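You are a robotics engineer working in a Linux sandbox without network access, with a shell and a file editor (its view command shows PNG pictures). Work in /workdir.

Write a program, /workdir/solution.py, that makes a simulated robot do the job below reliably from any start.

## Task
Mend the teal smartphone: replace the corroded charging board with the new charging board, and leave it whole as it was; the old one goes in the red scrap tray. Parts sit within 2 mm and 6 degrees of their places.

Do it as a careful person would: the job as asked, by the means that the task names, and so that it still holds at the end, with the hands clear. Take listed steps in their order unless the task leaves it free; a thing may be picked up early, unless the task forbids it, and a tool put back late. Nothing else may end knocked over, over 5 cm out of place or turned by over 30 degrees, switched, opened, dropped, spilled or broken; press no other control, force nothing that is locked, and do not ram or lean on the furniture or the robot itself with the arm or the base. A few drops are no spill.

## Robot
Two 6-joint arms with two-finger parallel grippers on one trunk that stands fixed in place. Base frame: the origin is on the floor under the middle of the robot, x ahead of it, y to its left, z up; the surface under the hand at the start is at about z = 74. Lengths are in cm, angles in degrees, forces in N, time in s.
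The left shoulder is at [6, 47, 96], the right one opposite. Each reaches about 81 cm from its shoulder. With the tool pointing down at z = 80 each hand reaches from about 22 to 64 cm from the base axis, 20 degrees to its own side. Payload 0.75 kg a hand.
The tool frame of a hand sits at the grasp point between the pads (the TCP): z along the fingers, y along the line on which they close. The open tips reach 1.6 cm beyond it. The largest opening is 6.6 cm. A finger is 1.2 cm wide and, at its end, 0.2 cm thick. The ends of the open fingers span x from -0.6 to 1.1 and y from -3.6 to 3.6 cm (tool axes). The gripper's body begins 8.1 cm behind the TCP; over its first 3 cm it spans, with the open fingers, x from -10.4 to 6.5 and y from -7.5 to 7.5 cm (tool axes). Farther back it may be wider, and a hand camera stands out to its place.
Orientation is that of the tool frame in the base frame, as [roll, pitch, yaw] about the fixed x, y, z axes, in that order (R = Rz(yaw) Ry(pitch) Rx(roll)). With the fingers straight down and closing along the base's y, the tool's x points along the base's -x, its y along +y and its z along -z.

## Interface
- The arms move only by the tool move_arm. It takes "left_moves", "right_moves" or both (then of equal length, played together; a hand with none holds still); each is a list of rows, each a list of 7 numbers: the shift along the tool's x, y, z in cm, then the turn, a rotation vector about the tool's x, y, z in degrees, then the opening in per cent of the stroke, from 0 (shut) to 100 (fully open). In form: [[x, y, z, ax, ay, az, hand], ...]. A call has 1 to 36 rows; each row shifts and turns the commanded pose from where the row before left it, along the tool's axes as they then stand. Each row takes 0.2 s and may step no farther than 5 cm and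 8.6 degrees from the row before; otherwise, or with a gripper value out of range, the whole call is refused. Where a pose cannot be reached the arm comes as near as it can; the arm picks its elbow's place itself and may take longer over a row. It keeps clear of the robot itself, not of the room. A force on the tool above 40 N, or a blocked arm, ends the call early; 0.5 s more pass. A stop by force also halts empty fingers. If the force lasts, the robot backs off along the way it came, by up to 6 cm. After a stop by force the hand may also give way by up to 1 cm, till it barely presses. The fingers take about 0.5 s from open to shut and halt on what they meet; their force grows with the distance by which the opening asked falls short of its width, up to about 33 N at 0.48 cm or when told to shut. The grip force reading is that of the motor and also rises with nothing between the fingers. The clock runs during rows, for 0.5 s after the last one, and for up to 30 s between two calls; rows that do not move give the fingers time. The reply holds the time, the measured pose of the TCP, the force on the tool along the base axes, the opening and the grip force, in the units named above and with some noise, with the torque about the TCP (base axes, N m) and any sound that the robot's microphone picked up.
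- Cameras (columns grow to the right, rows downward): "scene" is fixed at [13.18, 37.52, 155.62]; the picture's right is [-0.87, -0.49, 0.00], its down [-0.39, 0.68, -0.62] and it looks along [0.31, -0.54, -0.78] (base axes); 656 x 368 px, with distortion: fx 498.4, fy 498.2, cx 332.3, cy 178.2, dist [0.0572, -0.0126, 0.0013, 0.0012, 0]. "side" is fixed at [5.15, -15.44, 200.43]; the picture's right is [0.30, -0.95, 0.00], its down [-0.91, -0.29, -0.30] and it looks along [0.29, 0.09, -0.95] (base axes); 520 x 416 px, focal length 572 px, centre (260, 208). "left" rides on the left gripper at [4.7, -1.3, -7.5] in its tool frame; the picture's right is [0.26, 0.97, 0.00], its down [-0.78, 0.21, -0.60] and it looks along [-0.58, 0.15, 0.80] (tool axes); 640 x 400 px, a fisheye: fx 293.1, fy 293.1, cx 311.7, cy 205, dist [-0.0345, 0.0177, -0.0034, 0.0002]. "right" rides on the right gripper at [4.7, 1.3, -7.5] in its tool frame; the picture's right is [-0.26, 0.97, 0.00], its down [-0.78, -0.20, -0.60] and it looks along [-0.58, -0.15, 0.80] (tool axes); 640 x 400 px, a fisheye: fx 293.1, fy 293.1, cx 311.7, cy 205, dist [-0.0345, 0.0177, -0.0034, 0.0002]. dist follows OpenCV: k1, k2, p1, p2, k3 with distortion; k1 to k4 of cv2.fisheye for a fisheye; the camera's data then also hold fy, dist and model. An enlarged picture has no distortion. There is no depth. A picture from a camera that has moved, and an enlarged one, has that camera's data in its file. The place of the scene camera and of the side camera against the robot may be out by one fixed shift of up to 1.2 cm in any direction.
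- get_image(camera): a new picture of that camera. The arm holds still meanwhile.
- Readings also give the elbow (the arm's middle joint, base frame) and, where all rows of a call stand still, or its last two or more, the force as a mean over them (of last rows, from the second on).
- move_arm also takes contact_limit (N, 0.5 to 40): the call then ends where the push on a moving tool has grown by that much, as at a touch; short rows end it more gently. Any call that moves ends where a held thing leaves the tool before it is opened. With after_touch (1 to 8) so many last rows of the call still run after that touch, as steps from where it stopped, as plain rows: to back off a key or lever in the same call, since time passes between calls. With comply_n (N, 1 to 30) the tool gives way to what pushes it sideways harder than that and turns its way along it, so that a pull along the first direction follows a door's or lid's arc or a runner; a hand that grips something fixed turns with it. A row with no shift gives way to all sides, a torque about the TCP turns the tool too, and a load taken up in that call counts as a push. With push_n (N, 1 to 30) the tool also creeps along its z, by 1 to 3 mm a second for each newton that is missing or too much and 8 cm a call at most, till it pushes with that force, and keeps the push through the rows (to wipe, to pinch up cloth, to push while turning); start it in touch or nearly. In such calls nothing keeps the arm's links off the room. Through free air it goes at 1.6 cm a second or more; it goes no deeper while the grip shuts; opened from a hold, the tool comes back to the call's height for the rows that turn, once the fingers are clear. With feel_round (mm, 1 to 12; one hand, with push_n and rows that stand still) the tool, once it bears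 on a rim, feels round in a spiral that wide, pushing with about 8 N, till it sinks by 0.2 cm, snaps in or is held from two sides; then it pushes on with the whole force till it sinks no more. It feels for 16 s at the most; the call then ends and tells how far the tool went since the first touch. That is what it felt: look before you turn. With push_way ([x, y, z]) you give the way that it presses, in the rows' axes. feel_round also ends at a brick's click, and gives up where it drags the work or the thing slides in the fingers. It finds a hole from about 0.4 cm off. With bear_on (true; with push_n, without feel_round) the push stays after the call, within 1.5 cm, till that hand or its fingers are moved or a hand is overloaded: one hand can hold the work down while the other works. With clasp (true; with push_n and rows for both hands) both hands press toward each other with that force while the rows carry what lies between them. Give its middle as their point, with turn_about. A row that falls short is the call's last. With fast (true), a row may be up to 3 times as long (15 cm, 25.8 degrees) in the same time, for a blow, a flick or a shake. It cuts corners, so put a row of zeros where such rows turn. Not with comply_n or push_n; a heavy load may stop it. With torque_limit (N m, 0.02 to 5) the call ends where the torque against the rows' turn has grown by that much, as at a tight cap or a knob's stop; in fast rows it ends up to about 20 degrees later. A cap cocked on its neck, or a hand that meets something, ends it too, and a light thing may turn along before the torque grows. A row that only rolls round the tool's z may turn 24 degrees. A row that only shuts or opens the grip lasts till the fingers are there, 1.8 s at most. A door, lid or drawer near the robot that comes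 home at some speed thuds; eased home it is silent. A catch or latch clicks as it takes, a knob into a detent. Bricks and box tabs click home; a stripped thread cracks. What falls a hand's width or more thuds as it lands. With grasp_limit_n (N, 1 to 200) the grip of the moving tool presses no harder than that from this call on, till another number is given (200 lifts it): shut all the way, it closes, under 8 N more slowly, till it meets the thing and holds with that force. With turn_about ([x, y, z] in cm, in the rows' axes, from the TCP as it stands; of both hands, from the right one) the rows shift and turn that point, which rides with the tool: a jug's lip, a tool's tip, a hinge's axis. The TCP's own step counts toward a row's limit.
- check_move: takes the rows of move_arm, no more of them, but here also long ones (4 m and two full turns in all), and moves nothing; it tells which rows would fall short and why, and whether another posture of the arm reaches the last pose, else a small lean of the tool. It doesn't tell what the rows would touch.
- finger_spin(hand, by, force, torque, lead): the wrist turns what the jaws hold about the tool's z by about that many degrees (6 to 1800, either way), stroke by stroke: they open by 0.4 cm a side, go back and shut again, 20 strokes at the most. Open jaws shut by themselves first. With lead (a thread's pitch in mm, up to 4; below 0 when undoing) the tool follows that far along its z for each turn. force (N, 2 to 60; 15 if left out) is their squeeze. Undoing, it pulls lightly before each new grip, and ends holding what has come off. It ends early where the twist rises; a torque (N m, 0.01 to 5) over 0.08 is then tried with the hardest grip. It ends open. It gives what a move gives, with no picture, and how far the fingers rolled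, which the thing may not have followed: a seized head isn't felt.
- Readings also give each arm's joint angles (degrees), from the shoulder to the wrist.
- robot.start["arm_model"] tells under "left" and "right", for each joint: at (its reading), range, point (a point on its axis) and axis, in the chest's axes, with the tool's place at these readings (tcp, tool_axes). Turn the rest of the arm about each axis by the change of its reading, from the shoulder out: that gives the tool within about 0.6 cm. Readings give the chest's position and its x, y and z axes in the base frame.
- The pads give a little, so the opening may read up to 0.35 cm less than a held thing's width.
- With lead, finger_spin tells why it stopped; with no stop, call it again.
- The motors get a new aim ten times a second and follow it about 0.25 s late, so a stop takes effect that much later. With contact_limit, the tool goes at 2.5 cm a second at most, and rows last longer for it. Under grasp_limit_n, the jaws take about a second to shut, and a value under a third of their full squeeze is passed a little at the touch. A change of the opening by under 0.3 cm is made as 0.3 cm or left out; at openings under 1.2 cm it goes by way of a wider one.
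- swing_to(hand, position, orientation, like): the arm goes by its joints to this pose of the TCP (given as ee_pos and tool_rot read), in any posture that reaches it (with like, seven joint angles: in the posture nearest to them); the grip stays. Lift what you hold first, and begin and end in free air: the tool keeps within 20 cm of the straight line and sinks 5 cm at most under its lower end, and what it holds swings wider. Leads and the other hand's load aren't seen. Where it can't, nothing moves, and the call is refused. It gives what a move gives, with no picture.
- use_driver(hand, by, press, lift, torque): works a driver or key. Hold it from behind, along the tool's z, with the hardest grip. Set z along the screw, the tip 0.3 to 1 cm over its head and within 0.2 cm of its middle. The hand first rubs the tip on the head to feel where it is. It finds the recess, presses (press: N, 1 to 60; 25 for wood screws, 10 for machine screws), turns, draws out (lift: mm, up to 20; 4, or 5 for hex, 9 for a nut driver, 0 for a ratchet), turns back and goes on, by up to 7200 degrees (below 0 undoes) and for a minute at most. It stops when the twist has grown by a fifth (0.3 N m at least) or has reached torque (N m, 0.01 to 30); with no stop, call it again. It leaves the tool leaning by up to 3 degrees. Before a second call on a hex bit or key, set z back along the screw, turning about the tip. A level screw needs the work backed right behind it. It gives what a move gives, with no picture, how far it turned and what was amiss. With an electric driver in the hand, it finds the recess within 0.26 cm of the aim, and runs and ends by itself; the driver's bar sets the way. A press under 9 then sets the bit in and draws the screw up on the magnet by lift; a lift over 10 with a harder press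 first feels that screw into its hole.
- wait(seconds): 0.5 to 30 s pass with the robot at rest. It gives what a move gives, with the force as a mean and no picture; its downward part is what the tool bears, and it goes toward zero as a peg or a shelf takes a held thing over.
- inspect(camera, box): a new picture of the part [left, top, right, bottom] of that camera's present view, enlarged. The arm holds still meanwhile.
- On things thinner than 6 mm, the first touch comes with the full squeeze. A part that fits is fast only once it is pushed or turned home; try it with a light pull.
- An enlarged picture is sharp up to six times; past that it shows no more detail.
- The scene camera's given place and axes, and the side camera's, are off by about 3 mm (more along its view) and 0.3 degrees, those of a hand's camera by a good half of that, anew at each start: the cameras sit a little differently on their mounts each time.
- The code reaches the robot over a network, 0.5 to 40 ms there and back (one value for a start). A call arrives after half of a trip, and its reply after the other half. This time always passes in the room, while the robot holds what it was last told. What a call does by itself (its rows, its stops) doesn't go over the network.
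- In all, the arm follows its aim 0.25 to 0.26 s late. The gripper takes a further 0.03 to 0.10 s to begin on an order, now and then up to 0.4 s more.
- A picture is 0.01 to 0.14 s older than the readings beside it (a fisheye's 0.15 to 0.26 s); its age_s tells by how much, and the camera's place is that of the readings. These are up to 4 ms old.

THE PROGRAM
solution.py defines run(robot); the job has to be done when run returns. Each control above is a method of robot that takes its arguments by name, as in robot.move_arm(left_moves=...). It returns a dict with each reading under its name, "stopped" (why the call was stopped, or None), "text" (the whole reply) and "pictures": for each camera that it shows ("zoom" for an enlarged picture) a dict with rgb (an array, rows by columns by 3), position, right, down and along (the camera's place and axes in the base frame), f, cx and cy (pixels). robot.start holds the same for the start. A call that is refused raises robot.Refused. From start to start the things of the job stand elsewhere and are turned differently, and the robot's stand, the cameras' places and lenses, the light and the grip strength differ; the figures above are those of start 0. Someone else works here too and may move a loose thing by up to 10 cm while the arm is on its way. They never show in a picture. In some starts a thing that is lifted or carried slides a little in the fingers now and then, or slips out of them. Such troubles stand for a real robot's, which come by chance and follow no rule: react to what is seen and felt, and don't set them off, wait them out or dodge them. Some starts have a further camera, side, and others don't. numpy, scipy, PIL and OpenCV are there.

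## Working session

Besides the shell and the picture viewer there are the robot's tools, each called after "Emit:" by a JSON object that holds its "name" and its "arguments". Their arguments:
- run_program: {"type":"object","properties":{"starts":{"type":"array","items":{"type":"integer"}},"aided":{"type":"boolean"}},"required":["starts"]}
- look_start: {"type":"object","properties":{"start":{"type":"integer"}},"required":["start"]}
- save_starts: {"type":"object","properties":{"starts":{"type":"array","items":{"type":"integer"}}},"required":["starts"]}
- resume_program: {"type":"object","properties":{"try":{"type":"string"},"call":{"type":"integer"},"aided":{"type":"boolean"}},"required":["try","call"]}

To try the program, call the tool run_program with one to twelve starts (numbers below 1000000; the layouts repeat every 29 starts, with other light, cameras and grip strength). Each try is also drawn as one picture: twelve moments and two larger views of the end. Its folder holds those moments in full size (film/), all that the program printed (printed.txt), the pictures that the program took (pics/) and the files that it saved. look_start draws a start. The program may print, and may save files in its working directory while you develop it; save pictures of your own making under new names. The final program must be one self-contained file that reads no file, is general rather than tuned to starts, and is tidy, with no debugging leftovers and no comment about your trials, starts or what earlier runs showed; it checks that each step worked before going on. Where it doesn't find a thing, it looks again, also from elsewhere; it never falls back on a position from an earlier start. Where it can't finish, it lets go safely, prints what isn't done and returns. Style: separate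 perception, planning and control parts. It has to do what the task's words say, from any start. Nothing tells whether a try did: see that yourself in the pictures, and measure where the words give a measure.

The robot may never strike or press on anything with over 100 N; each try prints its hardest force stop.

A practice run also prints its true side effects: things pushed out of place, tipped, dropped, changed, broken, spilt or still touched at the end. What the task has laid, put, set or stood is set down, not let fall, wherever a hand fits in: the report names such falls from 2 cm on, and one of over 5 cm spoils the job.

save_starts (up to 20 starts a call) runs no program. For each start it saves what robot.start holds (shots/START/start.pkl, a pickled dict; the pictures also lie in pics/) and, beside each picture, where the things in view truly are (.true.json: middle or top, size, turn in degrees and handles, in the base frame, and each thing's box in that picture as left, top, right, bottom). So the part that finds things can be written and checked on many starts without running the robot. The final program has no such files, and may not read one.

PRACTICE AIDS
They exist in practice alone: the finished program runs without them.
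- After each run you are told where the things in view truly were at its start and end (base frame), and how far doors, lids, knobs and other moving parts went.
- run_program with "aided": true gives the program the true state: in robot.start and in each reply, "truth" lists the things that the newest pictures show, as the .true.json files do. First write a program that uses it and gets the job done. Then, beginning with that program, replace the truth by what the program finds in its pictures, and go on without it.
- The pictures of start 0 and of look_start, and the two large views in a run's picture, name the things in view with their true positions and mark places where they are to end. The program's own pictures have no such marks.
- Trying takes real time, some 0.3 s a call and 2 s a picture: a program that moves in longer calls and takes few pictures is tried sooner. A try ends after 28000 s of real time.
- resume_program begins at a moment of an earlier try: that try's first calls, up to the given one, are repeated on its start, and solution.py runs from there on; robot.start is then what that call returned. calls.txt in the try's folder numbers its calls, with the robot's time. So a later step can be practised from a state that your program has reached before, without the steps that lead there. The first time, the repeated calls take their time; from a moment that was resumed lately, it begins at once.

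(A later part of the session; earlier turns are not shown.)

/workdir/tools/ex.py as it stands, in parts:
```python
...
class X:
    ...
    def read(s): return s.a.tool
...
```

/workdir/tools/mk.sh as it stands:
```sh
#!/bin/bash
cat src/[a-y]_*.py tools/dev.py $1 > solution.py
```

```bash
cd /workdir; cat src/l_repair.py src/z_run.py; cat tools/dev.py
```

```text
TRIES = 7


class Repair(Handling):
    """The steps of the job.  Each goes on from the state that it finds, so it can be tried again."""

    failures = 0

    def steps(self):
        bench = self.bench
        return ([("look over the bench", self.survey, ())]
                + [(f"take out the {part.name}", self.take_out, (part,)) for part in bench.stack[::-1]]
                + [("put the corroded board in the scrap tray", self.scrap, (bench.old,))]
                + [(f"fit the {part.name}", self.install, (part,)) for part in [bench.new, *bench.stack]])

    def survey(self):
        bench = self.bench
        for arm in self.arms:
            arm.stand_aside()
        holder, views = find_holder({name: self.robot.get_image(camera=name)["pictures"][name]
                                     for name in self.robot.start["pictures"]})
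        self.hands = sorted((Hand(arm, holder) for arm in self.arms), key=lambda hand: hand.distance(np.zeros(3)))
        main = self.active = self.hands[0]
        close_views = self.orient(main)
        if not close_views:
            raise Trouble(f"the {main.side} hand's camera does not find the holder")
        for view in close_views + views:
            self.space.add(view)
        for thing, lift in ((bench.mat, 0.0), (bench.tray, 0.0), (bench.new, PEDESTAL)):
            score, place = bench.sight(main, close_views + views, thing, lift)
            log("survey", thing.name, score, place)  # DEV
            thing.place = place if score > 0.35 else None
            if score < 0.55 and thing is not bench.mat:
                self.search(thing)
        bench.pad.place = bench.new.place.copy()
        self.hands.sort(key=lambda hand: hand.distance(np.zeros(3)) + 0.15 * hand.distance(bench.new.middle))
        self.reserve_spots()

    def reserve_spots(self):
        bench, main, grip = self.bench, self.hands[0], self.bench.new.grips[0]
        tray_hand = tray_plan(bench.tray, bench.old, self.hands)[0]
        if tray_hand is not main or lean_for(main, grip, [bench.new.place])[1] > 1.5:
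            self.reserve(bench.new, [(hand, grip.hold(15)) for hand in self.hands])
        for part in sorted(bench.stack, key=lambda part: -np.prod((part.body.high - part.body.low)[:2])):
            self.reserve(part, [(main, part.grip.hold(lean_for(main, part.grip, [part.place])[0]))])

    def reserve(self, part, reachers):
        """Set a place on the bench aside for a part, if there is one that the (hand, hold) pairs reach."""
        self.space.spots.pop(part, None)
        for margin in (0.5, 0.1):
            place = self.space.find(part, self.bench.known(), reachers, np.array([-10.0, 0.0]), margin)
            if place is not None:
                self.space.spots[part] = place
                log("spot", part.name, apply(place, part.body.middle), yaw_of(place), len(reachers))  # DEV
                return place
        return None

    def spot_for(self, part, reachers):
        """A place on the bench for a part, if need be one set aside for another part or seen to be taken before."""
        for relent in (lambda: None, self.space.spots.clear, lambda: self.space.blocked.fill(0)):
            relent()
            if self.reserve(part, reachers) is not None:
                return self.space.spots[part]
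        raise Trouble(f"there is no room on the bench for the {part.name}")

    def park(self, part, others=()):
        """Set a held part down on the bare bench, where its own hand and the other (hand, hold) pairs reach it."""
        hand, reachers = part.hand, [(part.hand, part.hold), *others]
        place = self.space.spots.get(part)
        for attempt in range(6):
            if attempt or place is None or any(one.stretch(place @ hold) > REACH + 1 for one, hold in reachers):
                place = self.spot_for(part, reachers)
            if self.spot_is_clear(hand, part, place):
                if self.set_down(part, place, 0.55 + 0.15 * attempt):
                    return
                self.space.block(grid_over(footprint(part, place, 0)))
        raise Trouble(f"no bare place is to be found for the {part.name}")

    def find(self, part):
        """Make sure where a part is that was lost, or that could not be taken from the holder."""
        if part.misses and part.over_holder and not (part.lost or part.hand or part.seated and part.presses):
            part.lost = not self.pinpoint(part)
        if part.lost:
            self.search(part)
            if part.over_holder:
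                self.pinpoint(part)

    def pinpoint(self, part):
        hand = min(self.hands, key=lambda hand: hand.distance(part.middle) + 3 * (hand is not self.active))
        self.use(hand)
        found = self.locate(hand, part)
        part.seated = part.seated and (self.misfit(part) < [0.18, 0.15]).all()
        return found

    def take(self, part, takers, goals):
        """Pick a part up; if it lies awkwardly on the bench, slide it free first."""
        cost, plan = grip_plan(self.bench, part, self.hands, takers, goals)
        awkward = cost > 18 and apply(part.place, part.base())[:, 2].min() < BENCH + 0.3
        way = awkward and drag_plan(self.bench, self.space, part, self.hands)
        if way:
            self.drag(part, *way)
            cost, plan = grip_plan(self.bench, part, self.hands, takers, goals)
        if plan is None:
            part.lost = True
            raise Trouble(f"the {part.name} lies out of reach")
        self.pick(part, *plan)

    def bring(self, part, takers, goals):
        """Get a part into one of the hands that can take it to these poses, if need be by way of the bench."""
        grip = part.grips[0]
        for _ in range(3):
            if not part.hand:
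                self.take(part, takers, goals)
            in_reach = all(part.hand.stretch(goal @ part.hold) < REACH + 2 for goal in goals)
            if part.hand in takers and part.grip is grip and in_reach:
                return
            hand = min(takers, key=lambda hand: lean_for(hand, grip, goals)[1] + (hand is not self.hands[0]))
            self.park(part, [(hand, grip.hold(max(15, lean_for(hand, grip, goals)[0])))])
        raise Trouble(f"neither hand can bring the {part.name} to its place")

    def take_out(self, part):
        self.find(part)
        if not part.hand and part.over_holder:
            self.take(part, self.hands, [])
        if part.hand:
            self.park(part)

    def scrap(self, part):
        bench, tray = self.bench, self.bench.tray
        if tray.lost:
            self.search(tray)
        self.find(part)
        outline = apply(inverse(tray.place) @ part.place, part.base())[:, :2]
        if not part.hand and (np.abs(outline) < TRAY.high[:2]).all():
            return
        hand, place, lean = tray_plan(tray, part, self.hands)
        if bench.new in self.space.spots:
            self.space.spots[part] = self.space.spots[bench.new]
        self.bring(part, [hand], [])
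        self.space.spots.pop(part, None)
        tip = self.tip_for(part, place, lean - part.lean)
        tip[2, 3] = self.cruise(part)
        hand.travel(tip, tip[2, 3])
        view = hand.look(apply(tray.place, tray.corners(1.0)))
        if not bench.measure(hand, view, tray, 1.5, 8, 0.3, 1.0) or bench.resembles(hand, view, tray) < 0.3:
            tray.lost = True
            raise Trouble("the scrap tray is not where it was")
        tray.place = pose([*tray.place[:2, 3], 0], yaw=yaw_of(tray.place))
        _, place, lean = tray_plan(tray, part, [hand])
        if not self.set_down(part, place, 0.55 + 0.2 * self.failures, lean - part.lean):
            raise Trouble("the corroded board does not come down on the tray's floor")

    def install(self, part):
        if part.hand:
            self.park(part)
        self.find(part)
        if part.bed and part.refusals > 1:
            self.take_out(part)
            part.refusals = 0
            self.is_seated(self.active, part.bed, 0.12)
        if part.bed and not part.bed.seated:
            self.install(part.bed)
        self.bring(part, self.hands, [self.bench.seat(part)])
        self.space.spots.pop(part, None)
        hand, snaps = part.hand, part.hand.arm.snaps
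        self.seat(part)
        if not self.is_seated(hand, part, 0.095 + 0.02 * min(self.failures, 4)):
            part.refusals += 1
            raise Trouble(f"the {part.name} did not drop into its seat")
        for point in 2 * list(part.presses):
            if hand.arm.snaps <= snaps:
                self.press(hand, part, point)
        if part.presses and hand.arm.snaps <= snaps:
            part.seated, part.refusals = False, 2
            raise Trouble(f"the {part.name} did not snap home")

    # ---- when a step goes wrong

    def tend_frame(self):
        """Put the phone's frame back into the holder, if a part has pulled it out."""
        frame = self.bench.frame
        if not frame.seated and self.bench.held_by(self.active) in (None, frame):
            if not frame.hand and self.is_seated(self.active, frame, 0.13):
                self.press(self.active, frame, *frame.presses)
            else:
                self.install(frame)

    def attempt(self, step, *arguments):
        for self.failures in range(TRIES):
            try:
                if self.failures:
                    self.recover()
                self.tend_frame()
                return step(*arguments)
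            except Trouble as trouble:
                log("TROUBLE", trouble)  # DEV
                if self.failures == TRIES - 1:
                    raise
                print(f"Trying again: {trouble}.")

    def recover(self):
        """Bring the working hand to a safe height, and note whether it has lost what it held."""
        hand = self.active
        if hand is None:
            return
        part = self.bench.held_by(hand)
        if part and not self.grips(hand, part):
            part.place, part.hand, part.lost = part.pose, None, True
            part = None
        hand.arm.stopped, hand.arm.offset = None, np.zeros(6)
        if not part and hand.arm.gap > 0.3 and hand.arm.opening == 0:
            hand.grip(hand.arm.gap + 0.8)
        hand.rise(max(0.0, self.cruise(part) - hand.tip[2, 3]), pace=0.4)

    def finish(self):
        """Set down what is still held, and take the hands clear."""
        if self.active is None:
            return
        for action in (self.recover, self.unload, lambda: self.retire(self.active)):
            try:
                action()
            except (Trouble, self.robot.Refused) as trouble:
                print(f"While letting go: {trouble}.")

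    def unload(self):
        """Park a held part, or else lower it where it was taken from till it rests there."""
        hand = self.active
        part = self.bench.held_by(hand)
        if part is None:
            return
        try:
            self.park(part)
        except Trouble:
            self.recover()
            if part.hand:
                hand.travel(raised(self.tip_for(part, part.place), 0.8), self.cruise(part))
                hand.touch()
                self.let_go(hand, part, part.play)


def run(robot):
    repair = Repair(robot)
    steps = repair.steps()
    try:
        while steps:
            _, step, arguments = steps[0]
            repair.attempt(step, *arguments)
            steps.pop(0)
    except Exception as trouble:
        print(f"Stopped: {trouble}.")
        print("Not done: " + "; ".join(name for name, _, _ in steps) + ".")
    else:
        print("The new charging board is in, the phone is closed, and the old board lies in the scrap tray.")
    repair.finish()
import pickle,json,os,time,traceback
np.set_printoptions(precision=2,suppress=True,linewidth=220)
DEV={'n':0,'pic':0,'fits':[],'calls':[],'truth':{},'origin':None}
def P(*a):
    with open('out.txt','a') as f: print(*a,file=f)
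def log(*a):
    out=[]
    for x in a:
        if isinstance(x,Hand):
            T=x.tip;x=f"| {x.side[0]} tip {T[:3,3]} F {x.arm.force.round(0)} gap {x.arm.gap} off {(x.arm.chain.solve(x.arm.aim,x.arm.joints)-x.arm.joints)[1:3].round(1)}"
        elif isinstance(x,np.ndarray) and x.shape==(4,4): x=f"{x[:3,3]} yaw {yaw_of(x):.1f}"
        elif isinstance(x,float): x=round(x,2)
        out.append(x)
    if out[0]=='   misfit':
        t=open('out.txt').read();open('out.txt','w').write(t[:-1]+' ~ '+str(out[1])+'\n');return
    P(DEV['n'],*out)
class Spy:
    def __init__(s,robot): s.r=robot; s.start=robot.start; s.Refused=robot.Refused
    def __getattr__(s,n):
        def f(**k):
            r=getattr(s.r,n)(**k); DEV['n']+=1; DEV['pic']+=len(r.get('pictures') or {})>0
            DEV['calls'].append((n,k,{a:b for a,b in r.items() if a!='pictures'}))
            for t in r.get('truth',[]): DEV['truth'][t['name']]=(DEV['n'],t)
            x=[l for l in r['text'].split('\n') if l.startswith(('heard','stopped','felt'))]
            if x or r.get('stopped'): P(DEV['n'],'  !!',x,r.get('stopped'))
            return r
        return f
def _names(L):
    g={id(v):k for k,v in globals().items() if isinstance(v,Body)};g.update({id(FINGERS[k]):k for k in(-1,1)})
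    return [(g.get(id(b),'?'),p.copy()) for b,p in L]
_fit=fit
def fit(view,movers,others,vague,pivot,spread,reach=0.3,twist=0.0,faintest=0.55,riders=()):
    t=time.process_time();r=_fit(view,movers,others,vague,pivot,spread,reach,twist,faintest,riders)
    m=_names(movers);d=step_of(inverse(pivot)@r.motion@pivot)
    DEV['fits'].append(dict(call=DEV['n'],pose=view.pose.copy(),movers=m,others=_names(others),vague=_names([*riders,*vague]),pivot=pivot.copy(),spread=spread,reach=reach,twist=twist,motion=r.motion,support=r.support,count=r.count))
    if reach<0.75 and twist!=6 and r.support<(0.5 if m[0][0] in('HOLDER','FRAME') else 0.62) and DEV['n']>4: P(DEV['n'],f'    fit#{len(DEV["fits"])-1}',m[0][0],f'r{reach:.1f} {r.support:.2f}/{r.count}',d[:3],d[3:].round(1),f'{time.process_time()-t:.1f}s')
    return r
_follow=Arm.follow
def follow(self,path,rest=0,learn=0.5,**o):
    q,off=self.joints.copy(),self.offset.copy();_follow(self,path,rest,learn,**o)
    DEV.setdefault('moves',[]).append(dict(n=DEV['n'],side=self.side,q=q,path=np.array(path),got=self.joints.copy(),off=off,aim=self.chain.solve(self.aim,self.joints),rest=rest,learn=learn,F=self.force,z=self.tool[2,3],hr=np.linalg.norm((apply(self.tool,self.chain.wrist)-self.chain.shoulder)[:2])))
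Arm.follow=follow
class Pk(pickle.Pickler):
    def persistent_id(s,o):
        if isinstance(o,Spy): return 'ROBOT'
        if isinstance(o,Body): return _names([(o,np.eye(4))])[0][0]
        if isinstance(o,type) and o.__name__ in('Repair','Bench','Hand','Arm','Chain','View','Thing','Part','Grip','FreeSpace'): return o.__name__
class Upk(pickle.Unpickler):
    def persistent_load(s,k): return s.robot if k=='ROBOT' else globals()[k]
SHORT={'white battery':'battery','square loudspeaker':'spk','charging coil':'coil','amber link cable':'cable','connector guard':'guard','corroded charging board':'old','teal back cover':'cover','new charging board':'new','smartphone frame':'frame','red scrap tray':'tray'}
SEEN={}
def truth():
    o=[]
    for n,(c,t) in DEV['truth'].items():
        if n in SHORT and c>=DEV['n']-1:
            if DEV['origin'] is None and n=='smartphone frame': DEV['origin']=np.array([*t['centre'][:2],75.4])
            if DEV['origin'] is not None: 
                x=f"{SHORT[n]} {','.join('%g'%v for v in (np.array(t['centre'])-DEV['origin']).round(1)+0)} y{t['yaw']+90:.0f} t{t['tilt']} z{t['foot_top_z'][0]-75.4:.1f}"
                if SEEN.get(n)!=x: o.append(x)
                SEEN[n]=x
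    if o: P('   T',' | '.join(o))
def inject(job,cfg,robot):
    """practice only: let go of carried parts at random, to exercise the recovery"""
    rng=np.random.default_rng(int(abs(robot.start['left_ee_pos'][0]*1000+robot.start['right_ee_pos'][1]*77))+cfg.get('seed',0));done=set();_travel=Hand.travel
    def travel(self,tip,floor):
        part=job.bench.held_by(self)
        if part and np.linalg.norm((tip-self.tip)[:2,3])>3 and len(done)<cfg.get('most',4) and part.name not in done and rng.random()<cfg['slip']*cfg.get('weights',{}).get(part.name,1):
            done.add(part.name)
            if self.tip[2,3]<floor-0.4: self.rise(floor-self.tip[2,3])
            path=self.arm.line(self.tool_for(raised(tip,max(0,floor-tip[2,3]))),2.0);k=int(rng.integers(0,max(1,len(path)-1)))
            if k: self.arm.follow(path[:k],learn=0.0)
            self.arm.opening=min(100.,100*(part.grip.width+0.5)/STROKE);self.arm.follow(path[k:k+3],learn=0.0);self.grip(0,self.squeeze)
            raise Trouble(f'INJECTED slip of the {part.name}')
        return _travel(self,tip,floor)
    if cfg.get('slip'): Hand.travel=travel
    if cfg.get('hook'): exec(open('/workdir/tools/'+cfg['hook']).read(),{**globals(),'job':job})
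def run(robot):
    cfg=json.load(open('/workdir/dev.json'));robot=Spy(robot);first=0
    if cfg.get('resume') and robot.start['time_s']>1:
        u=Upk(open('/workdir/runs/'+cfg['resume'],'rb'));u.robot=robot;job,first,DEV['n'],DEV['origin']=u.load()
        fresh=Bench();job.bench.frame.__class__=Part
        for a,b in zip(job.bench.things,fresh.things):
            for k,v in b.__dict__.items():
                if k not in('place','hand','in_hand','seated','lost','lean') or k not in a.__dict__: a.__dict__[k]=v
        if not hasattr(job.bench,'mat'): job.bench.mat=fresh.mat;job.bench.things.append(fresh.mat)
        for a in job.bench.things:
            if getattr(a,'bed',None) in fresh.things: a.bed=job.bench.things[fresh.things.index(a.bed)]
        for k,v in Repair(robot).__dict__.items(): job.__dict__.setdefault(k,v)
        for h in job.hands:
            if not hasattr(h.arm,"snaps"): h.arm.snaps=0;h.arm.offset=h.arm.offset+[0,0.6,0,0,0,0]
    else: job=Repair(robot)
    t0=time.time();inject(job,cfg,robot)
    try:
        for i,(name,step,args) in enumerate(job.steps()):
            if i<first: continue
            if i>=cfg.get('stop',99): break
            Pk(open(f's{i}.pkl','wb')).dump((job,i,DEV['n'],DEV['origin']))
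            P('=====',i,name,'call',DEV['n'],f'real {time.time()-t0:.0f} cpu {time.process_time():.0f}')
            job.attempt(step,*args) if hasattr(job,'attempt') else step(*args)
            truth()
        Pk(open(f's{i}.pkl' if i>=cfg.get('stop',99) else 'end.pkl','wb')).dump((job,i,DEV['n'],DEV['origin']))
        P('END call',DEV['n'],f'real {time.time()-t0:.0f}')
        if hasattr(job,'finish') and 'stop' not in cfg: job.finish()
    except Exception as e:
        P('FAILED',traceback.format_exc()[-900:]);print('FAILED',repr(e));truth()
        if hasattr(job,'finish') and 'stop' not in cfg: job.finish()
    finally:
        pickle.dump(DEV,open('dev.pkl','wb'))
```

```bash
cd /workdir; rm -rf /tmp/src_055; cp -r src /tmp/src_055; tools/mk.sh; cat dev.json; python3 -c "import ast;ast.parse(open('solution.py').read())"; cat tools/sm.sh tools/ok.py; cat tools/hook_edge.py
```

```text
{}
#!/bin/bash
# sm.sh RUN : summary of a batch
for d in /workdir/runs/$1_*; do echo "== $(basename $d)"; grep "TROUBLE\|FAILED\|thud\|Error" $d/out.txt | sed 's/  */ /g;s/; the commanded.*//;s/(the readings.*//' | cut -c1-150; done
python3 /workdir/tools/ok.py $1 | grep -v ' ok$'
"""ok.py RUN : last truth of each try"""
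import pickle,glob,sys,numpy as np
G={'new charging board':(-5,0,75.9),'white battery':(-.9,0,76.0),'square loudspeaker':(-5,1.55,76.2),'charging coil':(-.8,0,76.2),'amber link cable':(-1,-.8,75.9),'connector guard':(-5,-.55,76.4),'teal back cover':(0,0,76.3)}
for d in sorted(glob.glob('/workdir/runs/'+sys.argv[1]+'_*')):
    D=pickle.load(open(d+'/dev.pkl','rb'));o=np.r_[D['origin'][:2],0]
    bad=[f"{n} {(np.array(D['truth'][n][1]['centre'])-o-g).round(2)}" for n,g in G.items() if n in D['truth'] and (np.abs(np.array(D['truth'][n][1]['centre'])-o-g)>[.16,.16,.06]).any()]
    print(d[-8:],D['n'],bad or 'ok')
import sys
_G=Hand.travel.__globals__;_G['TRIES']=4
_rng=np.random.default_rng(int(abs(job.robot.start['left_ee_pos'][0]*1000+job.robot.start['right_ee_pos'][1]*77)));_done=set()
def _drop(self,part):
    hand,B=part.hand,self.bench;_done.add(part.name);size=(part.body.high-part.body.low)[:2].min()
    for _ in range(200):
        o=[B.holder]*4+[t for t in(B.stack[-1],B.tray,B.mat,B.pad) if t is not part and t in B.known() and not t.hand and not t.seated];t=o[_rng.integers(len(o))]
        k=_rng.integers(2);s=_rng.choice([-1,1]);p=t.body.low+_rng.random(3)*(t.body.high-t.body.low)
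        p[k]=t.body.middle[k]+s*((t.body.high-t.body.low)[k]/2+_rng.uniform(-0.1,0.45)*size);p=apply(t.pose,p)
        tip=pose([*p[:2],0],yaw=_rng.uniform(-20,20))@pose(-part.middle*[1,1,0])@hand.tip;tip[2,3]=self.cruise(part)
        if hand.stretch(tip)<REACH and np.linalg.norm(p[:2]-part.middle[:2])<16 and p[0]<6: break
    hand.rise(max(0,tip[2,3]-hand.tip[2,3]));path=hand.arm.line(hand.tool_for(tip),2.0)
    if len(path)>1: hand.arm.follow(path[:-1],learn=0.0)
    hand.arm.opening=min(100.,100*(part.grip.width+0.5)/STROKE);hand.arm.follow(path[-1:],learn=0.0,rest=2);hand.grip(0,hand.squeeze)
    raise Trouble(f'INJECTED slip of the {part.name}')
_park,_out,_att,_tipfor=Repair.park,Repair.take_out,Repair.attempt,Repair.tip_for
def park(self,part,others=()):
    if part.name not in _done: _drop(self,part)
    return _park(self,part,others)
def tip_for(self,part,*a):
    if part.name not in _done: _drop(self,part)
    return _tipfor(self,part,*a)
def take_out(self,part):
    self.find(part)
    if not part.hand and part.name in _done and (tilt_of(part.place)>4 or part.middle[2]>-0.7): self.take(part,self.hands,[])
    return _out(self,part)
def attempt(self,step,*a):
    try: _att(self,step,*a)
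    except Trouble as t:
        P('GAVE UP',t);self.recover()
        if a and a[0].hand: self.unload()
Repair.park,Repair.take_out,Repair.attempt,Repair.tip_for=park,take_out,attempt,tip_for
```

Emit:
{"name": "run_program", "arguments": {"starts": [2067,2068,2069,2070,2071,2072,2073,2074,2075,2076,2077,2078], "aided": true}}

```text
start 2067: the program ran to its end; ended at 731 s after 653 calls; force stops 0; side effects: none; picture: runs/055_start2067/film.png
truly, at the start (base frame, cm): new charging board middle [43.0, -2.0, 75.3], turned -90.0 degrees; smartphone frame middle [48.8, -14.5, 76.0], turned -90.0 degrees; teal back cover middle [48.8, -14.5, 76.3], turned -90.0 degrees; scrap top [53.5, -0.5, 74.4], turned -90.0 degrees; red scrap tray middle [53.5, -0.5, 75.1], turned -90.0 degrees; display module middle [45.5, -41.2, 75.3], turned -90.0 degrees
truly, at the end (base frame, cm): new charging board middle [43.8, -14.5, 75.9], turned -90.0 degrees; smartphone frame middle [48.8, -14.5, 76.0], turned -90.0 degrees; teal back cover middle [48.8, -14.5, 76.3], turned -90.0 degrees; corroded charging board middle [53.4, -0.5, 74.6], turned -90.0 degrees; scrap top [53.6, -0.4, 74.4], turned -90.0 degrees; display module middle [45.5, -41.2, 75.3], turned -90.0 degrees; earpiece capsule middle [45.5, -47.3, 75.3], turned -90.0 degrees; round loudspeaker middle [56.0, -41.2, 75.4], turned -90.0 degrees; rubber keypad middle [45.5, -58.0, 75.4], turned -90.0 degrees; grey chassis middle [58.0, -49.0, 75.7], turned -90.0 degrees; front housing middle [58.0, -58.0, 75.6], turned -90.0 degrees; smartphone leaflet middle [72.3, -15.0, 87.3], turned -93.0 degrees
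Trying again: the scrap tray is not where it was.
Trying again: the scrap tray is not where it was.
Trying again: the loudspeaker is not where it was.

start 2068: the program ran to its end; ended at 767 s after 678 calls; force stops 0; side effects: none; picture: runs/055_start2068/film.png
truly, at the start (base frame, cm): new charging board middle [43.0, 8.0, 75.3], turned -90.0 degrees; smartphone frame middle [48.8, -4.5, 76.0], turned -90.0 degrees; teal back cover middle [48.8, -4.5, 76.3], turned -90.0 degrees; scrap top [53.5, 9.5, 74.4], turned -90.0 degrees; display module middle [45.5, -31.2, 75.3], turned -90.0 degrees; red scrap tray middle [53.5, 9.5, 75.1], turned -90.0 degrees; earpiece capsule middle [45.5, -37.3, 75.3], turned -90.0 degrees; round loudspeaker middle [56.0, -31.2, 75.4], turned -90.0 degrees; white torch lamp middle [45.5, -42.0, 75.4], turned -90.0 degrees
truly, at the end (base frame, cm): new charging board middle [43.8, -4.5, 75.9], turned -90.0 degrees; white battery middle [47.9, -4.5, 76.0], turned -90.0 degrees; square loudspeaker middle [43.8, -3.0, 76.2], turned -89.0 degrees; charging coil middle [48.0, -4.5, 76.2], turned -90.0 degrees; smartphone frame middle [48.8, -4.5, 76.0], turned -90.0 degrees; amber link cable middle [47.8, -5.3, 75.9], turned -90.0 degrees; connector guard middle [43.8, -5.1, 76.4], turned -90.0 degrees; teal back cover middle [48.8, -4.5, 76.3], turned -90.0 degrees; corroded charging board middle [52.4, 11.3, 74.6], turned -89.0 degrees; scrap top [53.5, 9.5, 74.4], turned -90.0 degrees; earpiece capsule middle [45.5, -37.3, 75.3], turned -90.0 degrees; white torch lamp middle [45.5, -42.0, 75.4], turned -90.0 degrees; display module middle [45.5, -31.2, 75.3], turned -90.0 degrees; rubber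 keypad middle [45.5, -48.0, 75.4], turned -90.0 degrees; round loudspeaker middle [56.0, -31.2, 75.4], turned -90.0 degrees; grey chassis middle [58.0, -39.0, 75.7], turned -90.0 degrees

start 2069: the program ran to its end; ended at 785 s after 687 calls; force stops 0; side effects: none; picture: runs/055_start2069/film.png
truly, at the start (base frame, cm): new charging board middle [43.0, 8.0, 75.3], turned -90.0 degrees; smartphone frame middle [48.8, -4.5, 76.0], turned -90.0 degrees; teal back cover middle [48.8, -4.5, 76.3], turned -90.0 degrees; scrap top [53.5, 9.5, 74.4], turned -90.0 degrees; red scrap tray middle [53.5, 9.5, 75.1], turned -90.0 degrees; display module middle [45.5, -31.2, 75.3], turned -90.0 degrees; earpiece capsule middle [45.5, -37.3, 75.3], turned -90.0 degrees; white torch lamp middle [45.5, -42.0, 75.4], turned -90.0 degrees; round loudspeaker middle [56.0, -31.2, 75.4], turned -90.0 degrees
truly, at the end (base frame, cm): new charging board middle [43.8, -4.5, 75.9], turned -90.0 degrees; white battery middle [47.9, -4.6, 76.0], turned -90.0 degrees; charging coil middle [48.0, -4.5, 76.2], turned -90.0 degrees; smartphone frame middle [48.8, -4.5, 76.0], turned -90.0 degrees; amber link cable middle [47.8, -5.3, 75.9], turned -90.0 degrees; connector guard middle [43.8, -5.1, 76.4], turned -90.0 degrees; teal back cover middle [48.8, -4.5, 76.3], turned -90.0 degrees; corroded charging board middle [54.8, 11.2, 74.6], turned -120.0 degrees; scrap top [53.5, 9.5, 74.4], turned -90.0 degrees; earpiece capsule middle [45.5, -37.3, 75.3], turned -90.0 degrees; white torch lamp middle [45.5, -42.0, 75.4], turned -90.0 degrees; display module middle [45.5, -31.2, 75.3], turned -90.0 degrees; rubber keypad middle [45.5, -48.0, 75.4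], turned -90.0 degrees; round loudspeaker middle [56.0, -31.2, 75.4], turned -90.0 degrees; grey chassis middle [58.0, -39.0, 75.7], turned -90.0 degrees; front housing middle [58.0, -48.0, 75.6], turned -90.0 degrees
Trying again: the corroded board is not where it was.

start 2070: the program ran to its end; ended at 779 s after 392 calls; force stops 0; side effects: none; picture: runs/055_start2070/film.png
truly, at the start (base frame, cm): new charging board middle [43.0, 8.0, 75.3], turned -90.0 degrees; smartphone frame middle [48.8, -4.5, 76.0], turned -90.0 degrees; teal back cover middle [48.8, -4.5, 76.3], turned -90.0 degrees; scrap top [52.9, 8.0, 74.4], turned 126.0 degrees; display module middle [45.5, -31.2, 75.3], turned -90.0 degrees; earpiece capsule middle [45.5, -37.3, 75.3], turned -90.0 degrees; red scrap tray middle [52.9, 8.0, 75.1], turned 126.0 degrees; round loudspeaker middle [56.0, -31.2, 75.4], turned -90.0 degrees; white torch lamp middle [45.5, -42.0, 75.4], turned -90.0 degrees; grey chassis middle [58.0, -39.0, 75.7], turned -90.0 degrees; rubber keypad middle [45.5, -48.0, 75.4], turned -90.0 degrees; smartphone leaflet middle [73.8, -6.1, 87.3], turned -97.0 degrees; front housing middle [58.0, -48.0, 75.6], turned -90.0 degrees
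truly, at the end (base frame, cm): new charging board middle [43.0, 8.0, 75.3], turned -90.0 degrees; white battery middle [47.9, -4.5, 76.0], turned -90.0 degrees; square loudspeaker middle [43.8, -3.0, 76.2], turned -90.0 degrees; charging coil middle [37.0, -15.5, 74.3], turned -90.0 degrees; smartphone frame middle [48.8, -4.5, 76.0], turned -90.0 degrees; amber link cable middle [47.8, -5.3, 75.9], turned -90.0 degrees; connector guard middle [32.0, 10.1, 74.2], turned 50.0 degrees; teal back cover middle [32.0, -7.6, 74.5], turned -90.0 degrees; corroded charging board middle [43.8, -4.5, 75.9], turned -90.0 degrees; scrap top [52.9, 8.0, 74.4], turned 126.0 degrees; earpiece capsule middle [45.5, -37.3, 75.3], turned -90.0 degrees; white torch lamp middle [45.5, -42.0, 75.4], turned -90.0 degrees; display module middle [45.5, -31.2, 75.3], turned -90.0 degrees; rubber keypad middle [45.5, -48.0, 75.4], turned -90.0 degrees; round loudspeaker middle [56.0, -31.2, 75.4], turned -90.0 degrees; grey chassis middle [58.0, -39.0, 75.7], turned -90.0 degrees
Trying again: the right arm stopped in row 22 (right hand): the held thing left the tool; the commanded pose is now the measured one.
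Trying again: the connector guard is not to be seen.
Trying again: the connector guard is not to be seen.
Trying again: the connector guard is not to be seen.
Trying again: the connector guard is not to be seen.
Trying again: the connector guard is not to be seen.
FAILED Trouble('the connector guard is not to be seen')

start 2071: the program ran to its end; ended at 861 s after 753 calls; force stops 1, the hardest at 40 N; side effects: none; picture: runs/055_start2071/film.png
truly, at the start (base frame, cm): new charging board middle [43.0, 18.0, 75.3], turned -90.0 degrees; smartphone frame middle [48.8, 5.5, 76.0], turned -90.0 degrees; teal back cover middle [48.8, 5.5, 76.3], turned -90.0 degrees; scrap top [53.5, 19.5, 74.4], turned -90.0 degrees; red scrap tray middle [53.5, 19.5, 75.1], turned -90.0 degrees; display module middle [45.5, -21.2, 75.3], turned -90.0 degrees; earpiece capsule middle [45.5, -27.3, 75.3], turned -90.0 degrees; round loudspeaker middle [56.0, -21.2, 75.4], turned -90.0 degrees; white torch lamp middle [45.5, -32.0, 75.4], turned -90.0 degrees; smartphone leaflet middle [70.3, 3.8, 87.3], turned -91.0 degrees; grey chassis middle [58.0, -29.0, 75.7], turned -90.0 degrees; rubber keypad middle [45.5, -38.0, 75.4], turned -90.0 degrees
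truly, at the end (base frame, cm): new charging board middle [43.8, 5.5, 75.9], turned -90.0 degrees; white battery middle [47.9, 5.5, 76.0], turned -90.0 degrees; square loudspeaker middle [43.8, 7.1, 76.2], turned -90.0 degrees; charging coil middle [48.0, 5.5, 76.2], turned -90.0 degrees; smartphone frame middle [48.8, 5.5, 75.9], turned -90.0 degrees; amber link cable middle [47.8, 4.7, 75.9], turned -90.0 degrees; connector guard middle [43.8, 4.9, 76.4], turned -91.0 degrees; teal back cover middle [48.8, 5.5, 76.3], turned -90.0 degrees; corroded charging board middle [53.8, 19.0, 74.6], turned -90.0 degrees; scrap top [53.6, 19.4, 74.4], turned -90.0 degrees; rubber keypad middle [45.5, -38.0, 75.4], turned -90.0 degrees; white torch lamp middle [45.5, -32.0, 75.4], turned -90.0 degrees; earpiece capsule middle [45.5, -27.3, 75.3], turned -90.0 degrees; display module middle [45.5, -21.2, 75.3], turned -90.0 degrees; front housing middle [58.0, -38.0, 75.6], turned -90.0 degrees; grey chassis middle [58.0, -29.0, 75.7], turned -90.0 degrees
Trying again: the left arm stopped in row 10 (left hand): the held thing left the tool; the commanded pose is now the measured one.
Trying again: the connector guard is not where it was.
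Trying again: the fingers do not come down beside the connector guard.
Trying again: the left arm stopped in row 3 (left hand): the force on the tool passed its limit at 40 N (the readings are from after the stop); the commanded pose is now the measured one.
Trying again: the fingers do not come down beside the connector guard.

start 2072: the program ran to its end; ended at 1041 s after 858 calls; force stops 0; side effects: none; picture: runs/055_start2072/film.png
truly, at the start (base frame, cm): new charging board middle [38.0, 13.0, 75.3], turned -90.0 degrees; smartphone frame middle [43.8, 0.5, 76.0], turned -90.0 degrees; teal back cover middle [43.8, 0.5, 76.3], turned -90.0 degrees; scrap top [28.0, 9.1, 74.4], turned 33.0 degrees; red scrap tray middle [28.0, 9.1, 75.1], turned 33.0 degrees; display module middle [40.5, -26.2, 75.3], turned -90.0 degrees; earpiece capsule middle [40.5, -32.3, 75.3], turned -90.0 degrees; round loudspeaker middle [51.0, -26.2, 75.4], turned -90.0 degrees; white torch lamp middle [40.5, -37.0, 75.4], turned -90.0 degrees
truly, at the end (base frame, cm): new charging board middle [38.8, 0.5, 75.9], turned -90.0 degrees; white battery middle [42.9, 0.5, 76.0], turned -90.0 degrees; charging coil middle [43.0, 0.5, 76.2], turned -90.0 degrees; smartphone frame middle [43.8, 0.5, 76.0], turned -90.0 degrees; amber link cable middle [42.8, -0.3, 75.9], turned -91.0 degrees; teal back cover middle [43.8, 0.5, 76.3], turned -90.0 degrees; corroded charging board middle [28.0, 9.3, 74.6], turned -120.0 degrees; scrap top [28.0, 9.2, 74.4], turned 33.0 degrees; white torch lamp middle [40.5, -37.0, 75.4], turned -90.0 degrees; rubber keypad middle [40.5, -43.0, 75.4], turned -90.0 degrees; earpiece capsule middle [40.5, -32.3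, 75.3], turned -90.0 degrees; display module middle [40.5, -26.2, 75.3], turned -90.0 degrees; grey chassis middle [53.0, -34.0, 75.7], turned -90.0 degrees; front housing middle [53.0, -43.0, 75.6], turned -90.0 degrees; round loudspeaker middle [51.0, -26.2, 75.4], turned -90.0 degrees; red scrap tray middle [28.0, 9.2, 75.1], turned 33.0 degrees
Trying again: the link cable did not drop into its seat.
Trying again: the link cable did not drop into its seat.
Trying again: the charging coil did not drop into its seat.
Trying again: the back cover is not where it was.

start 2073: the program ran to its end; ended at 350 s after 335 calls; force stops 0; side effects: none; picture: runs/055_start2073/film.png
truly, at the start (base frame, cm): new charging board middle [38.0, 18.0, 75.3], turned -90.0 degrees; smartphone frame middle [43.8, 5.5, 76.0], turned -90.0 degrees; teal back cover middle [43.8, 5.5, 76.3], turned -90.0 degrees; scrap top [48.5, 19.5, 74.4], turned -90.0 degrees; red scrap tray middle [48.5, 19.5, 75.1], turned -90.0 degrees; display module middle [40.5, -21.2, 75.3], turned -90.0 degrees; round loudspeaker middle [51.0, -21.2, 75.4], turned -90.0 degrees
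truly, at the end (base frame, cm): new charging board middle [38.0, 18.0, 75.3], turned -90.0 degrees; white battery middle [42.9, 5.5, 76.0], turned -90.0 degrees; square loudspeaker middle [38.4, 25.5, 74.4], turned -90.0 degrees; charging coil middle [28.7, -3.7, 74.3], turned 0.0 degrees; smartphone frame middle [43.8, 5.5, 76.0], turned -90.0 degrees; amber link cable middle [42.8, 4.7, 75.9], turned -90.0 degrees; connector guard middle [35.6, 25.7, 74.2], turned 0.0 degrees; teal back cover middle [29.9, 14.6, 74.5], turned 0.0 degrees; corroded charging board middle [38.8, 5.5, 75.9], turned -90.0 degrees; scrap top [48.5, 19.5, 74.4], turned -90.0 degrees; rubber keypad middle [40.5, -38.0, 75.4], turned -90.0 degrees; white torch lamp middle [40.5, -32.0, 75.4], turned -90.0 degrees; earpiece capsule middle [40.5, -27.3, 75.3], turned -90.0 degrees; display module middle [40.5, -21.2, 75.3], turned -90.0 degrees; front housing middle [53.0, -38.0, 75.6], turned -90.0 degrees; grey chassis middle [53.0, -29.0, 75.7], turned -90.0 degrees
Trying again: no bare place is to be found for the battery.
Trying again: no bare place is to be found for the battery.
Trying again: no bare place is to be found for the battery.
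Trying again: no bare place is to be found for the battery.
Trying again: no bare place is to be found for the battery.
Trying again: no bare place is to be found for the battery.
FAILED Trouble('no bare place is to be found for the battery')

start 2074: the program ran to its end; ended at 647 s after 589 calls; force stops 0; side effects: none; picture: runs/055_start2074/film.png
truly, at the start (base frame, cm): new charging board middle [43.0, 3.0, 75.3], turned -90.0 degrees; smartphone frame middle [48.8, -9.5, 76.0], turned -90.0 degrees; teal back cover middle [48.8, -9.5, 76.3], turned -90.0 degrees; scrap top [34.7, 3.1, 74.4], turned -91.0 degrees; red scrap tray middle [34.7, 3.1, 75.1], turned -91.0 degrees; display module middle [45.5, -36.2, 75.3], turned -90.0 degrees; earpiece capsule middle [45.5, -42.3, 75.3], turned -90.0 degrees; round loudspeaker middle [56.0, -36.2, 75.4], turned -90.0 degrees; white torch lamp middle [45.5, -47.0, 75.4], turned -90.0 degrees; grey chassis middle [58.0, -44.0, 75.7], turned -90.0 degrees
truly, at the end (base frame, cm): new charging board middle [43.8, -9.5, 75.9], turned -90.0 degrees; smartphone frame middle [48.8, -9.5, 76.0], turned -90.0 degrees; teal back cover middle [48.8, -9.5, 76.3], turned -90.0 degrees; corroded charging board middle [35.2, 3.3, 74.6], turned -90.0 degrees; scrap top [34.7, 3.1, 74.4], turned -91.0 degrees; display module middle [45.5, -36.2, 75.3], turned -90.0 degrees; earpiece capsule middle [45.5, -42.3, 75.3], turned -90.0 degrees; white torch lamp middle [45.5, -47.0, 75.4], turned -90.0 degrees; rubber keypad middle [45.5, -53.0, 75.4], turned -90.0 degrees; round loudspeaker middle [56.0, -36.2, 75.4], turned -90.0 degrees; grey chassis middle [58.0, -44.0, 75.7], turned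 -90.0 degrees; front housing middle [58.0, -53.0, 75.6], turned -90.0 degrees; red scrap tray middle [34.7, 3.1, 75.1], turned -91.0 degrees; smartphone leaflet middle [74.7, -17.3, 87.3], turned -81.0 degrees

start 2075: the program ran to its end; ended at 772 s after 686 calls; force stops 0; side effects: none; picture: runs/055_start2075/film.png
truly, at the start (base frame, cm): new charging board middle [43.0, 8.1, 75.3], turned -88.0 degrees; smartphone frame middle [48.8, -4.5, 76.0], turned -90.0 degrees; teal back cover middle [48.8, -4.5, 76.3], turned -90.0 degrees; scrap top [53.5, 9.5, 74.4], turned -90.0 degrees; red scrap tray middle [53.5, 9.5, 75.1], turned -90.0 degrees; display module middle [45.5, -31.2, 75.3], turned -90.0 degrees; earpiece capsule middle [45.5, -37.3, 75.3], turned -90.0 degrees; round loudspeaker middle [56.0, -31.2, 75.4], turned -90.0 degrees; white torch lamp middle [45.5, -42.0, 75.4], turned -90.0 degrees; grey chassis middle [58.0, -39.0, 75.7], turned -90.0 degrees; rubber keypad middle [45.5, -48.0, 75.4], turned -90.0 degrees; smartphone leaflet middle [73.9, -7.6, 87.3], turned -100.0 degrees; front housing middle [58.0, -48.0, 75.6], turned -90.0 degrees
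truly, at the end (base frame, cm): new charging board middle [43.8, -4.5, 75.9], turned -90.0 degrees; white battery middle [47.9, -4.5, 76.0], turned -90.0 degrees; charging coil middle [48.0, -4.5, 76.2], turned -90.0 degrees; smartphone frame middle [48.8, -4.5, 76.0], turned -90.0 degrees; amber link cable middle [47.8, -5.3, 75.9], turned -89.0 degrees; connector guard middle [43.8, -5.0, 76.4], turned -90.0 degrees; teal back cover middle [48.8, -4.5, 76.3], turned -90.0 degrees; corroded charging board middle [54.7, 11.5, 74.6], turned -180.0 degrees; scrap top [53.5, 9.5, 74.4], turned -90.0 degrees; earpiece capsule middle [45.5, -37.3, 75.3], turned -90.0 degrees; white torch lamp middle [45.5, -42.0, 75.4], turned -90.0 degrees; display module middle [45.5, -31.2, 75.3], turned -90.0 degrees; rubber keypad middle [45.5, -48.0, 75.4], turned -90.0 degrees; round loudspeaker middle [56.0, -31.2, 75.4], turned -90.0 degrees; grey chassis middle [58.0, -39.0, 75.7], turned -90.0 degrees; front housing middle [58.0, -48.0, 75.6], turned -90.0 degrees

start 2076: the program ran to its end; ended at 656 s after 596 calls; force stops 0; side effects: none; picture: runs/055_start2076/film.png
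truly, at the start (base frame, cm): new charging board middle [38.0, 13.0, 75.3], turned -90.0 degrees; smartphone frame middle [43.8, 0.5, 76.0], turned -90.0 degrees; teal back cover middle [43.8, 0.5, 76.3], turned -90.0 degrees; scrap top [48.5, 14.5, 74.4], turned -90.0 degrees; red scrap tray middle [48.5, 14.5, 75.1], turned -90.0 degrees; display module middle [40.5, -26.2, 75.3], turned -90.0 degrees; earpiece capsule middle [40.5, -32.3, 75.3], turned -90.0 degrees; round loudspeaker middle [51.0, -26.2, 75.4], turned -90.0 degrees; smartphone leaflet middle [69.2, -2.8, 87.3], turned -87.0 degrees; white torch lamp middle [40.5, -37.0, 75.4], turned -90.0 degrees
truly, at the end (base frame, cm): new charging board middle [38.8, 0.5, 75.9], turned -90.0 degrees; white battery middle [42.9, 0.5, 76.0], turned -90.0 degrees; square loudspeaker middle [38.8, 2.1, 76.2], turned -90.0 degrees; charging coil middle [43.0, 0.5, 76.2], turned -90.0 degrees; smartphone frame middle [43.8, 0.5, 76.0], turned -90.0 degrees; amber link cable middle [42.8, -0.3, 75.9], turned -90.0 degrees; connector guard middle [38.8, 0.0, 76.4], turned -90.0 degrees; teal back cover middle [43.8, 0.5, 76.3], turned -90.0 degrees; corroded charging board middle [48.4, 14.6, 74.6], turned -89.0 degrees; scrap top [48.5, 14.5, 74.4], turned -90.0 degrees; white torch lamp middle [40.5, -37.0, 75.4], turned -90.0 degrees; rubber keypad middle [40.5, -43.0, 75.4], turned -90.0 degrees; earpiece capsule middle [40.5, -32.3, 75.3], turned -90.0 degrees; display module middle [40.5, -26.2, 75.3], turned -90.0 degrees; grey chassis middle [53.0, -34.0, 75.7], turned -90.0 degrees; front housing middle [53.0, -43.0, 75.6], turned -90.0 degrees

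start 2077: the program ran to its end; ended at 713 s after 644 calls; force stops 0; side effects: none; picture: runs/055_start2077/film.png
truly, at the start (base frame, cm): new charging board middle [38.0, 13.0, 75.3], turned -90.0 degrees; smartphone frame middle [43.8, 0.5, 76.0], turned -90.0 degrees; teal back cover middle [43.8, 0.5, 76.3], turned -90.0 degrees; scrap top [49.7, 12.4, 74.4], turned -112.0 degrees; red scrap tray middle [49.7, 12.4, 75.1], turned -112.0 degrees; display module middle [40.5, -26.2, 75.3], turned -90.0 degrees; earpiece capsule middle [40.5, -32.3, 75.3], turned -90.0 degrees; round loudspeaker middle [51.0, -26.2, 75.4], turned -90.0 degrees; white torch lamp middle [40.5, -37.0, 75.4], turned -90.0 degrees
truly, at the end (base frame, cm): new charging board middle [38.8, 0.5, 75.9], turned -91.0 degrees; white battery middle [42.9, 0.5, 76.0], turned -90.0 degrees; square loudspeaker middle [38.8, 2.1, 76.2], turned -90.0 degrees; charging coil middle [43.0, 0.5, 76.2], turned -90.0 degrees; smartphone frame middle [43.8, 0.5, 76.0], turned -90.0 degrees; amber link cable middle [42.8, -0.3, 75.9], turned -90.0 degrees; connector guard middle [38.8, -0.1, 76.4], turned -89.0 degrees; teal back cover middle [43.8, 0.5, 76.3], turned -90.0 degrees; corroded charging board middle [49.7, 12.3, 74.6], turned -119.0 degrees; scrap top [49.7, 12.4, 74.4], turned -112.0 degrees; white torch lamp middle [40.5, -37.0, 75.4], turned -90.0 degrees; earpiece capsule middle [40.5, -32.3, 75.3], turned -90.0 degrees; rubber keypad middle [40.5, -43.0, 75.4], turned -90.0 degrees; display module middle [40.5, -26.2, 75.3], turned -90.0 degrees; grey chassis middle [53.0, -34.0, 75.7], turned -90.0 degrees; round loudspeaker middle [51.0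, -26.2, 75.4], turned -90.0 degrees
Trying again: the connector guard is not where it was.

start 2078: the program ran to its end; ended at 725 s after 644 calls; force stops 0; side effects: none; picture: runs/055_start2078/film.png
truly, at the start (base frame, cm): new charging board middle [43.0, 3.0, 75.3], turned -90.0 degrees; smartphone frame middle [48.8, -9.5, 76.0], turned -90.0 degrees; teal back cover middle [48.8, -9.5, 76.3], turned -90.0 degrees; scrap top [52.5, 6.2, 74.4], turned -94.0 degrees; display module middle [45.5, -36.2, 75.3], turned -90.0 degrees; red scrap tray middle [52.5, 6.2, 75.1], turned -94.0 degrees; earpiece capsule middle [45.5, -42.3, 75.3], turned -90.0 degrees; round loudspeaker middle [56.0, -36.2, 75.4], turned -90.0 degrees; white torch lamp middle [45.5, -47.0, 75.4], turned -90.0 degrees; grey chassis middle [58.0, -44.0, 75.7], turned -90.0 degrees; smartphone leaflet middle [75.5, -13.5, 87.3], turned -72.0 degrees; rubber keypad middle [45.5, -53.0, 75.4], turned -90.0 degrees
truly, at the end (base frame, cm): new charging board middle [43.8, -9.5, 75.9], turned -91.0 degrees; white battery middle [47.9, -9.5, 76.0], turned -90.0 degrees; square loudspeaker middle [43.8, -8.0, 76.2], turned -90.0 degrees; charging coil middle [48.0, -9.6, 76.2], turned -90.0 degrees; smartphone frame middle [48.8, -9.5, 76.0], turned -90.0 degrees; amber link cable middle [47.8, -10.3, 75.9], turned -90.0 degrees; connector guard middle [43.8, -10.1, 76.4], turned -90.0 degrees; teal back cover middle [48.8, -9.5, 76.3], turned -90.0 degrees; corroded charging board middle [53.9, 5.9, 74.6], turned -119.0 degrees; scrap top [52.6, 6.1, 74.4], turned -94.0 degrees; display module middle [45.5, -36.2, 75.3], turned -90.0 degrees; earpiece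 capsule middle [45.5, -42.3, 75.3], turned -90.0 degrees; white torch lamp middle [45.5, -47.0, 75.4], turned -90.0 degrees; rubber keypad middle [45.5, -53.0, 75.4], turned -90.0 degrees; round loudspeaker middle [56.0, -36.2, 75.4], turned -90.0 degrees; grey chassis middle [58.0, -44.0, 75.7], turned -90.0 degrees
```

```bash
cd /workdir; python3 tools/ok.py 055; grep -n "spot\|=====\|TROUBLE" runs/055_start2073/out.txt | cut -c1-170 | head -70
```

```text
tart2067 653 ok
tart2068 678 ok
tart2069 687 ok
tart2070 392 ['new charging board [-0.8 12.5 -0.6]', 'charging coil [-11.  -11.   -1.9]', 'connector guard [-11.8   15.15  -2.2 ]', 'teal back cover [-16.8  -3.1  -1.8]']
tart2071 753 ok
tart2072 858 ok
tart2073 335 ['new charging board [-0.8 12.5 -0.6]', 'square loudspeaker [-0.4  18.45 -1.8 ]', 'charging coil [-14.3  -9.2  -1.9]', 'connector guard [-3.2  20.75 -2.2 ]', 'teal back cover [-13.9   9.1  -1.8]']
tart2074 589 ok
tart2075 686 ok
tart2076 596 ok
tart2077 644 ok
tart2078 644 ok
1:===== 0 look over the bench call 0 real 0 cpu 0
8:16 spot back cover [-14.5    0.    -0.92] 90.0 1
9:16 spot battery [-12.5   10.25  -1.14] 0.0 1
10:16 spot charging coil [-15.25  -9.25  -1.12] 90.0 1
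11:16 spot link cable [-14.    15.75  -1.15] 0.0 1
12:16 spot connector guard [-17.25   9.    -1.2 ] 90.0 1
13:16 spot loudspeaker [-5.25 19.75 -1.05] 0.0 1
15:===== 1 take out the back cover call 16 real 162 cpu 32
24:40 spot check back cover 6711 0 0
29:===== 2 take out the charging coil call 50 real 216 cpu 34
37:75 spot check charging coil 3192 0 24
42:===== 3 take out the connector guard call 85 real 262 cpu 36
50:109 spot check connector guard 925 296 1901
51:109 spot connector guard [-8.  20.  -1.2] 90.0 1
52:112 spot check connector guard 925 0 5618
57:===== 4 take out the loudspeaker call 123 real 317 cpu 38
64:144 spot check loudspeaker 665 0 5557
69:===== 5 take out the battery call 155 real 354 cpu 40
77:179 spot check battery 3732 2906 5434
78:179 spot battery [-12.5   11.25  -1.14] 0.0 1
79:182 spot check battery 3929 3116 5324
80:182 spot battery [-12.5   11.25  -1.14] 0.0 1
81:185 spot check battery 3860 3143 5318
82:185 spot battery [-12.5   11.25  -1.14] 0.0 1
83:188 spot check battery 3956 3158 5369
84:188 spot battery [-12.5   11.25  -1.14] 0.0 1
85:191 spot check battery 3906 3164 5340
86:191 spot battery [-12.5   11.25  -1.14] 0.0 1
87:194 spot check battery 3937 3161 5387
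88:194 TROUBLE no bare place is to be found for the battery
89:198 spot check battery 3962 3114 5310
90:198 spot battery [-12.5   11.25  -1.14] 0.0 1
91:201 spot check battery 3960 3114 5338
92:201 spot battery [-12.5   11.25  -1.14] 0.0 1
93:204 spot check battery 3953 3114 5340
94:204 spot battery [-12.5   11.25  -1.14] 0.0 1
95:207 spot check battery 3941 3125 5315
96:207 spot battery [-12.5   11.25  -1.14] 0.0 1
97:210 spot check battery 3927 3154 5351
98:210 spot battery [-12.5   11.25  -1.14] 0.0 1
99:213 spot check battery 3929 3148 5374
100:213 TROUBLE no bare place is to be found for the battery
101:217 spot check battery 3957 3156 5301
102:217 spot battery [-12.5   11.25  -1.14] 0.0 1
103:220 spot check battery 3963 3171 5364
104:220 spot battery [-12.5   11.25  -1.14] 0.0 1
105:223 spot check battery 3945 3123 5335
106:223 spot battery [-12.5   11.25  -1.14] 0.0 1
107:226 spot check battery 3940 3131 5299
108:226 spot battery [-12.5   11.25  -1.14] 0.0 1
109:229 spot check battery 3940 3114 5325
110:229 spot battery [-12.5   11.25  -1.14] 0.0 1
111:232 spot check battery 3937 3113 5328
112:232 TROUBLE no bare place is to be found for the battery
113:236 spot check battery 3961 3113 5260
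114:236 spot battery [-12.5   11.25  -1.14] 0.0 1
115:239 spot check battery 3955 3121 5326
116:239 spot battery [-12.5   11.25  -1.14] 0.0 1
117:242 spot check battery 3929 3130 5189
118:242 spot battery [-12.5   11.25  -1.14] 0.0 1
119:245 spot check battery 3959 3116 5354
120:245 spot battery [-12.5   11.25  -1.14] 0.0 1
121:248 spot check battery 3934 3137 5346
122:248 spot battery [-12.5   11.25  -1.14] 0.0 1
123:251 spot check battery 3933 3171 5354
124:251 TROUBLE no bare place is to be found for the battery
125:255 spot check battery 3955 3119 5261
126:255 spot battery [-12.5   11.25  -1.14] 0.0 1
127:258 spot check battery 3960 3116 5385
128:258 spot battery [-12.5   11.25  -1.14] 0.0 1
```

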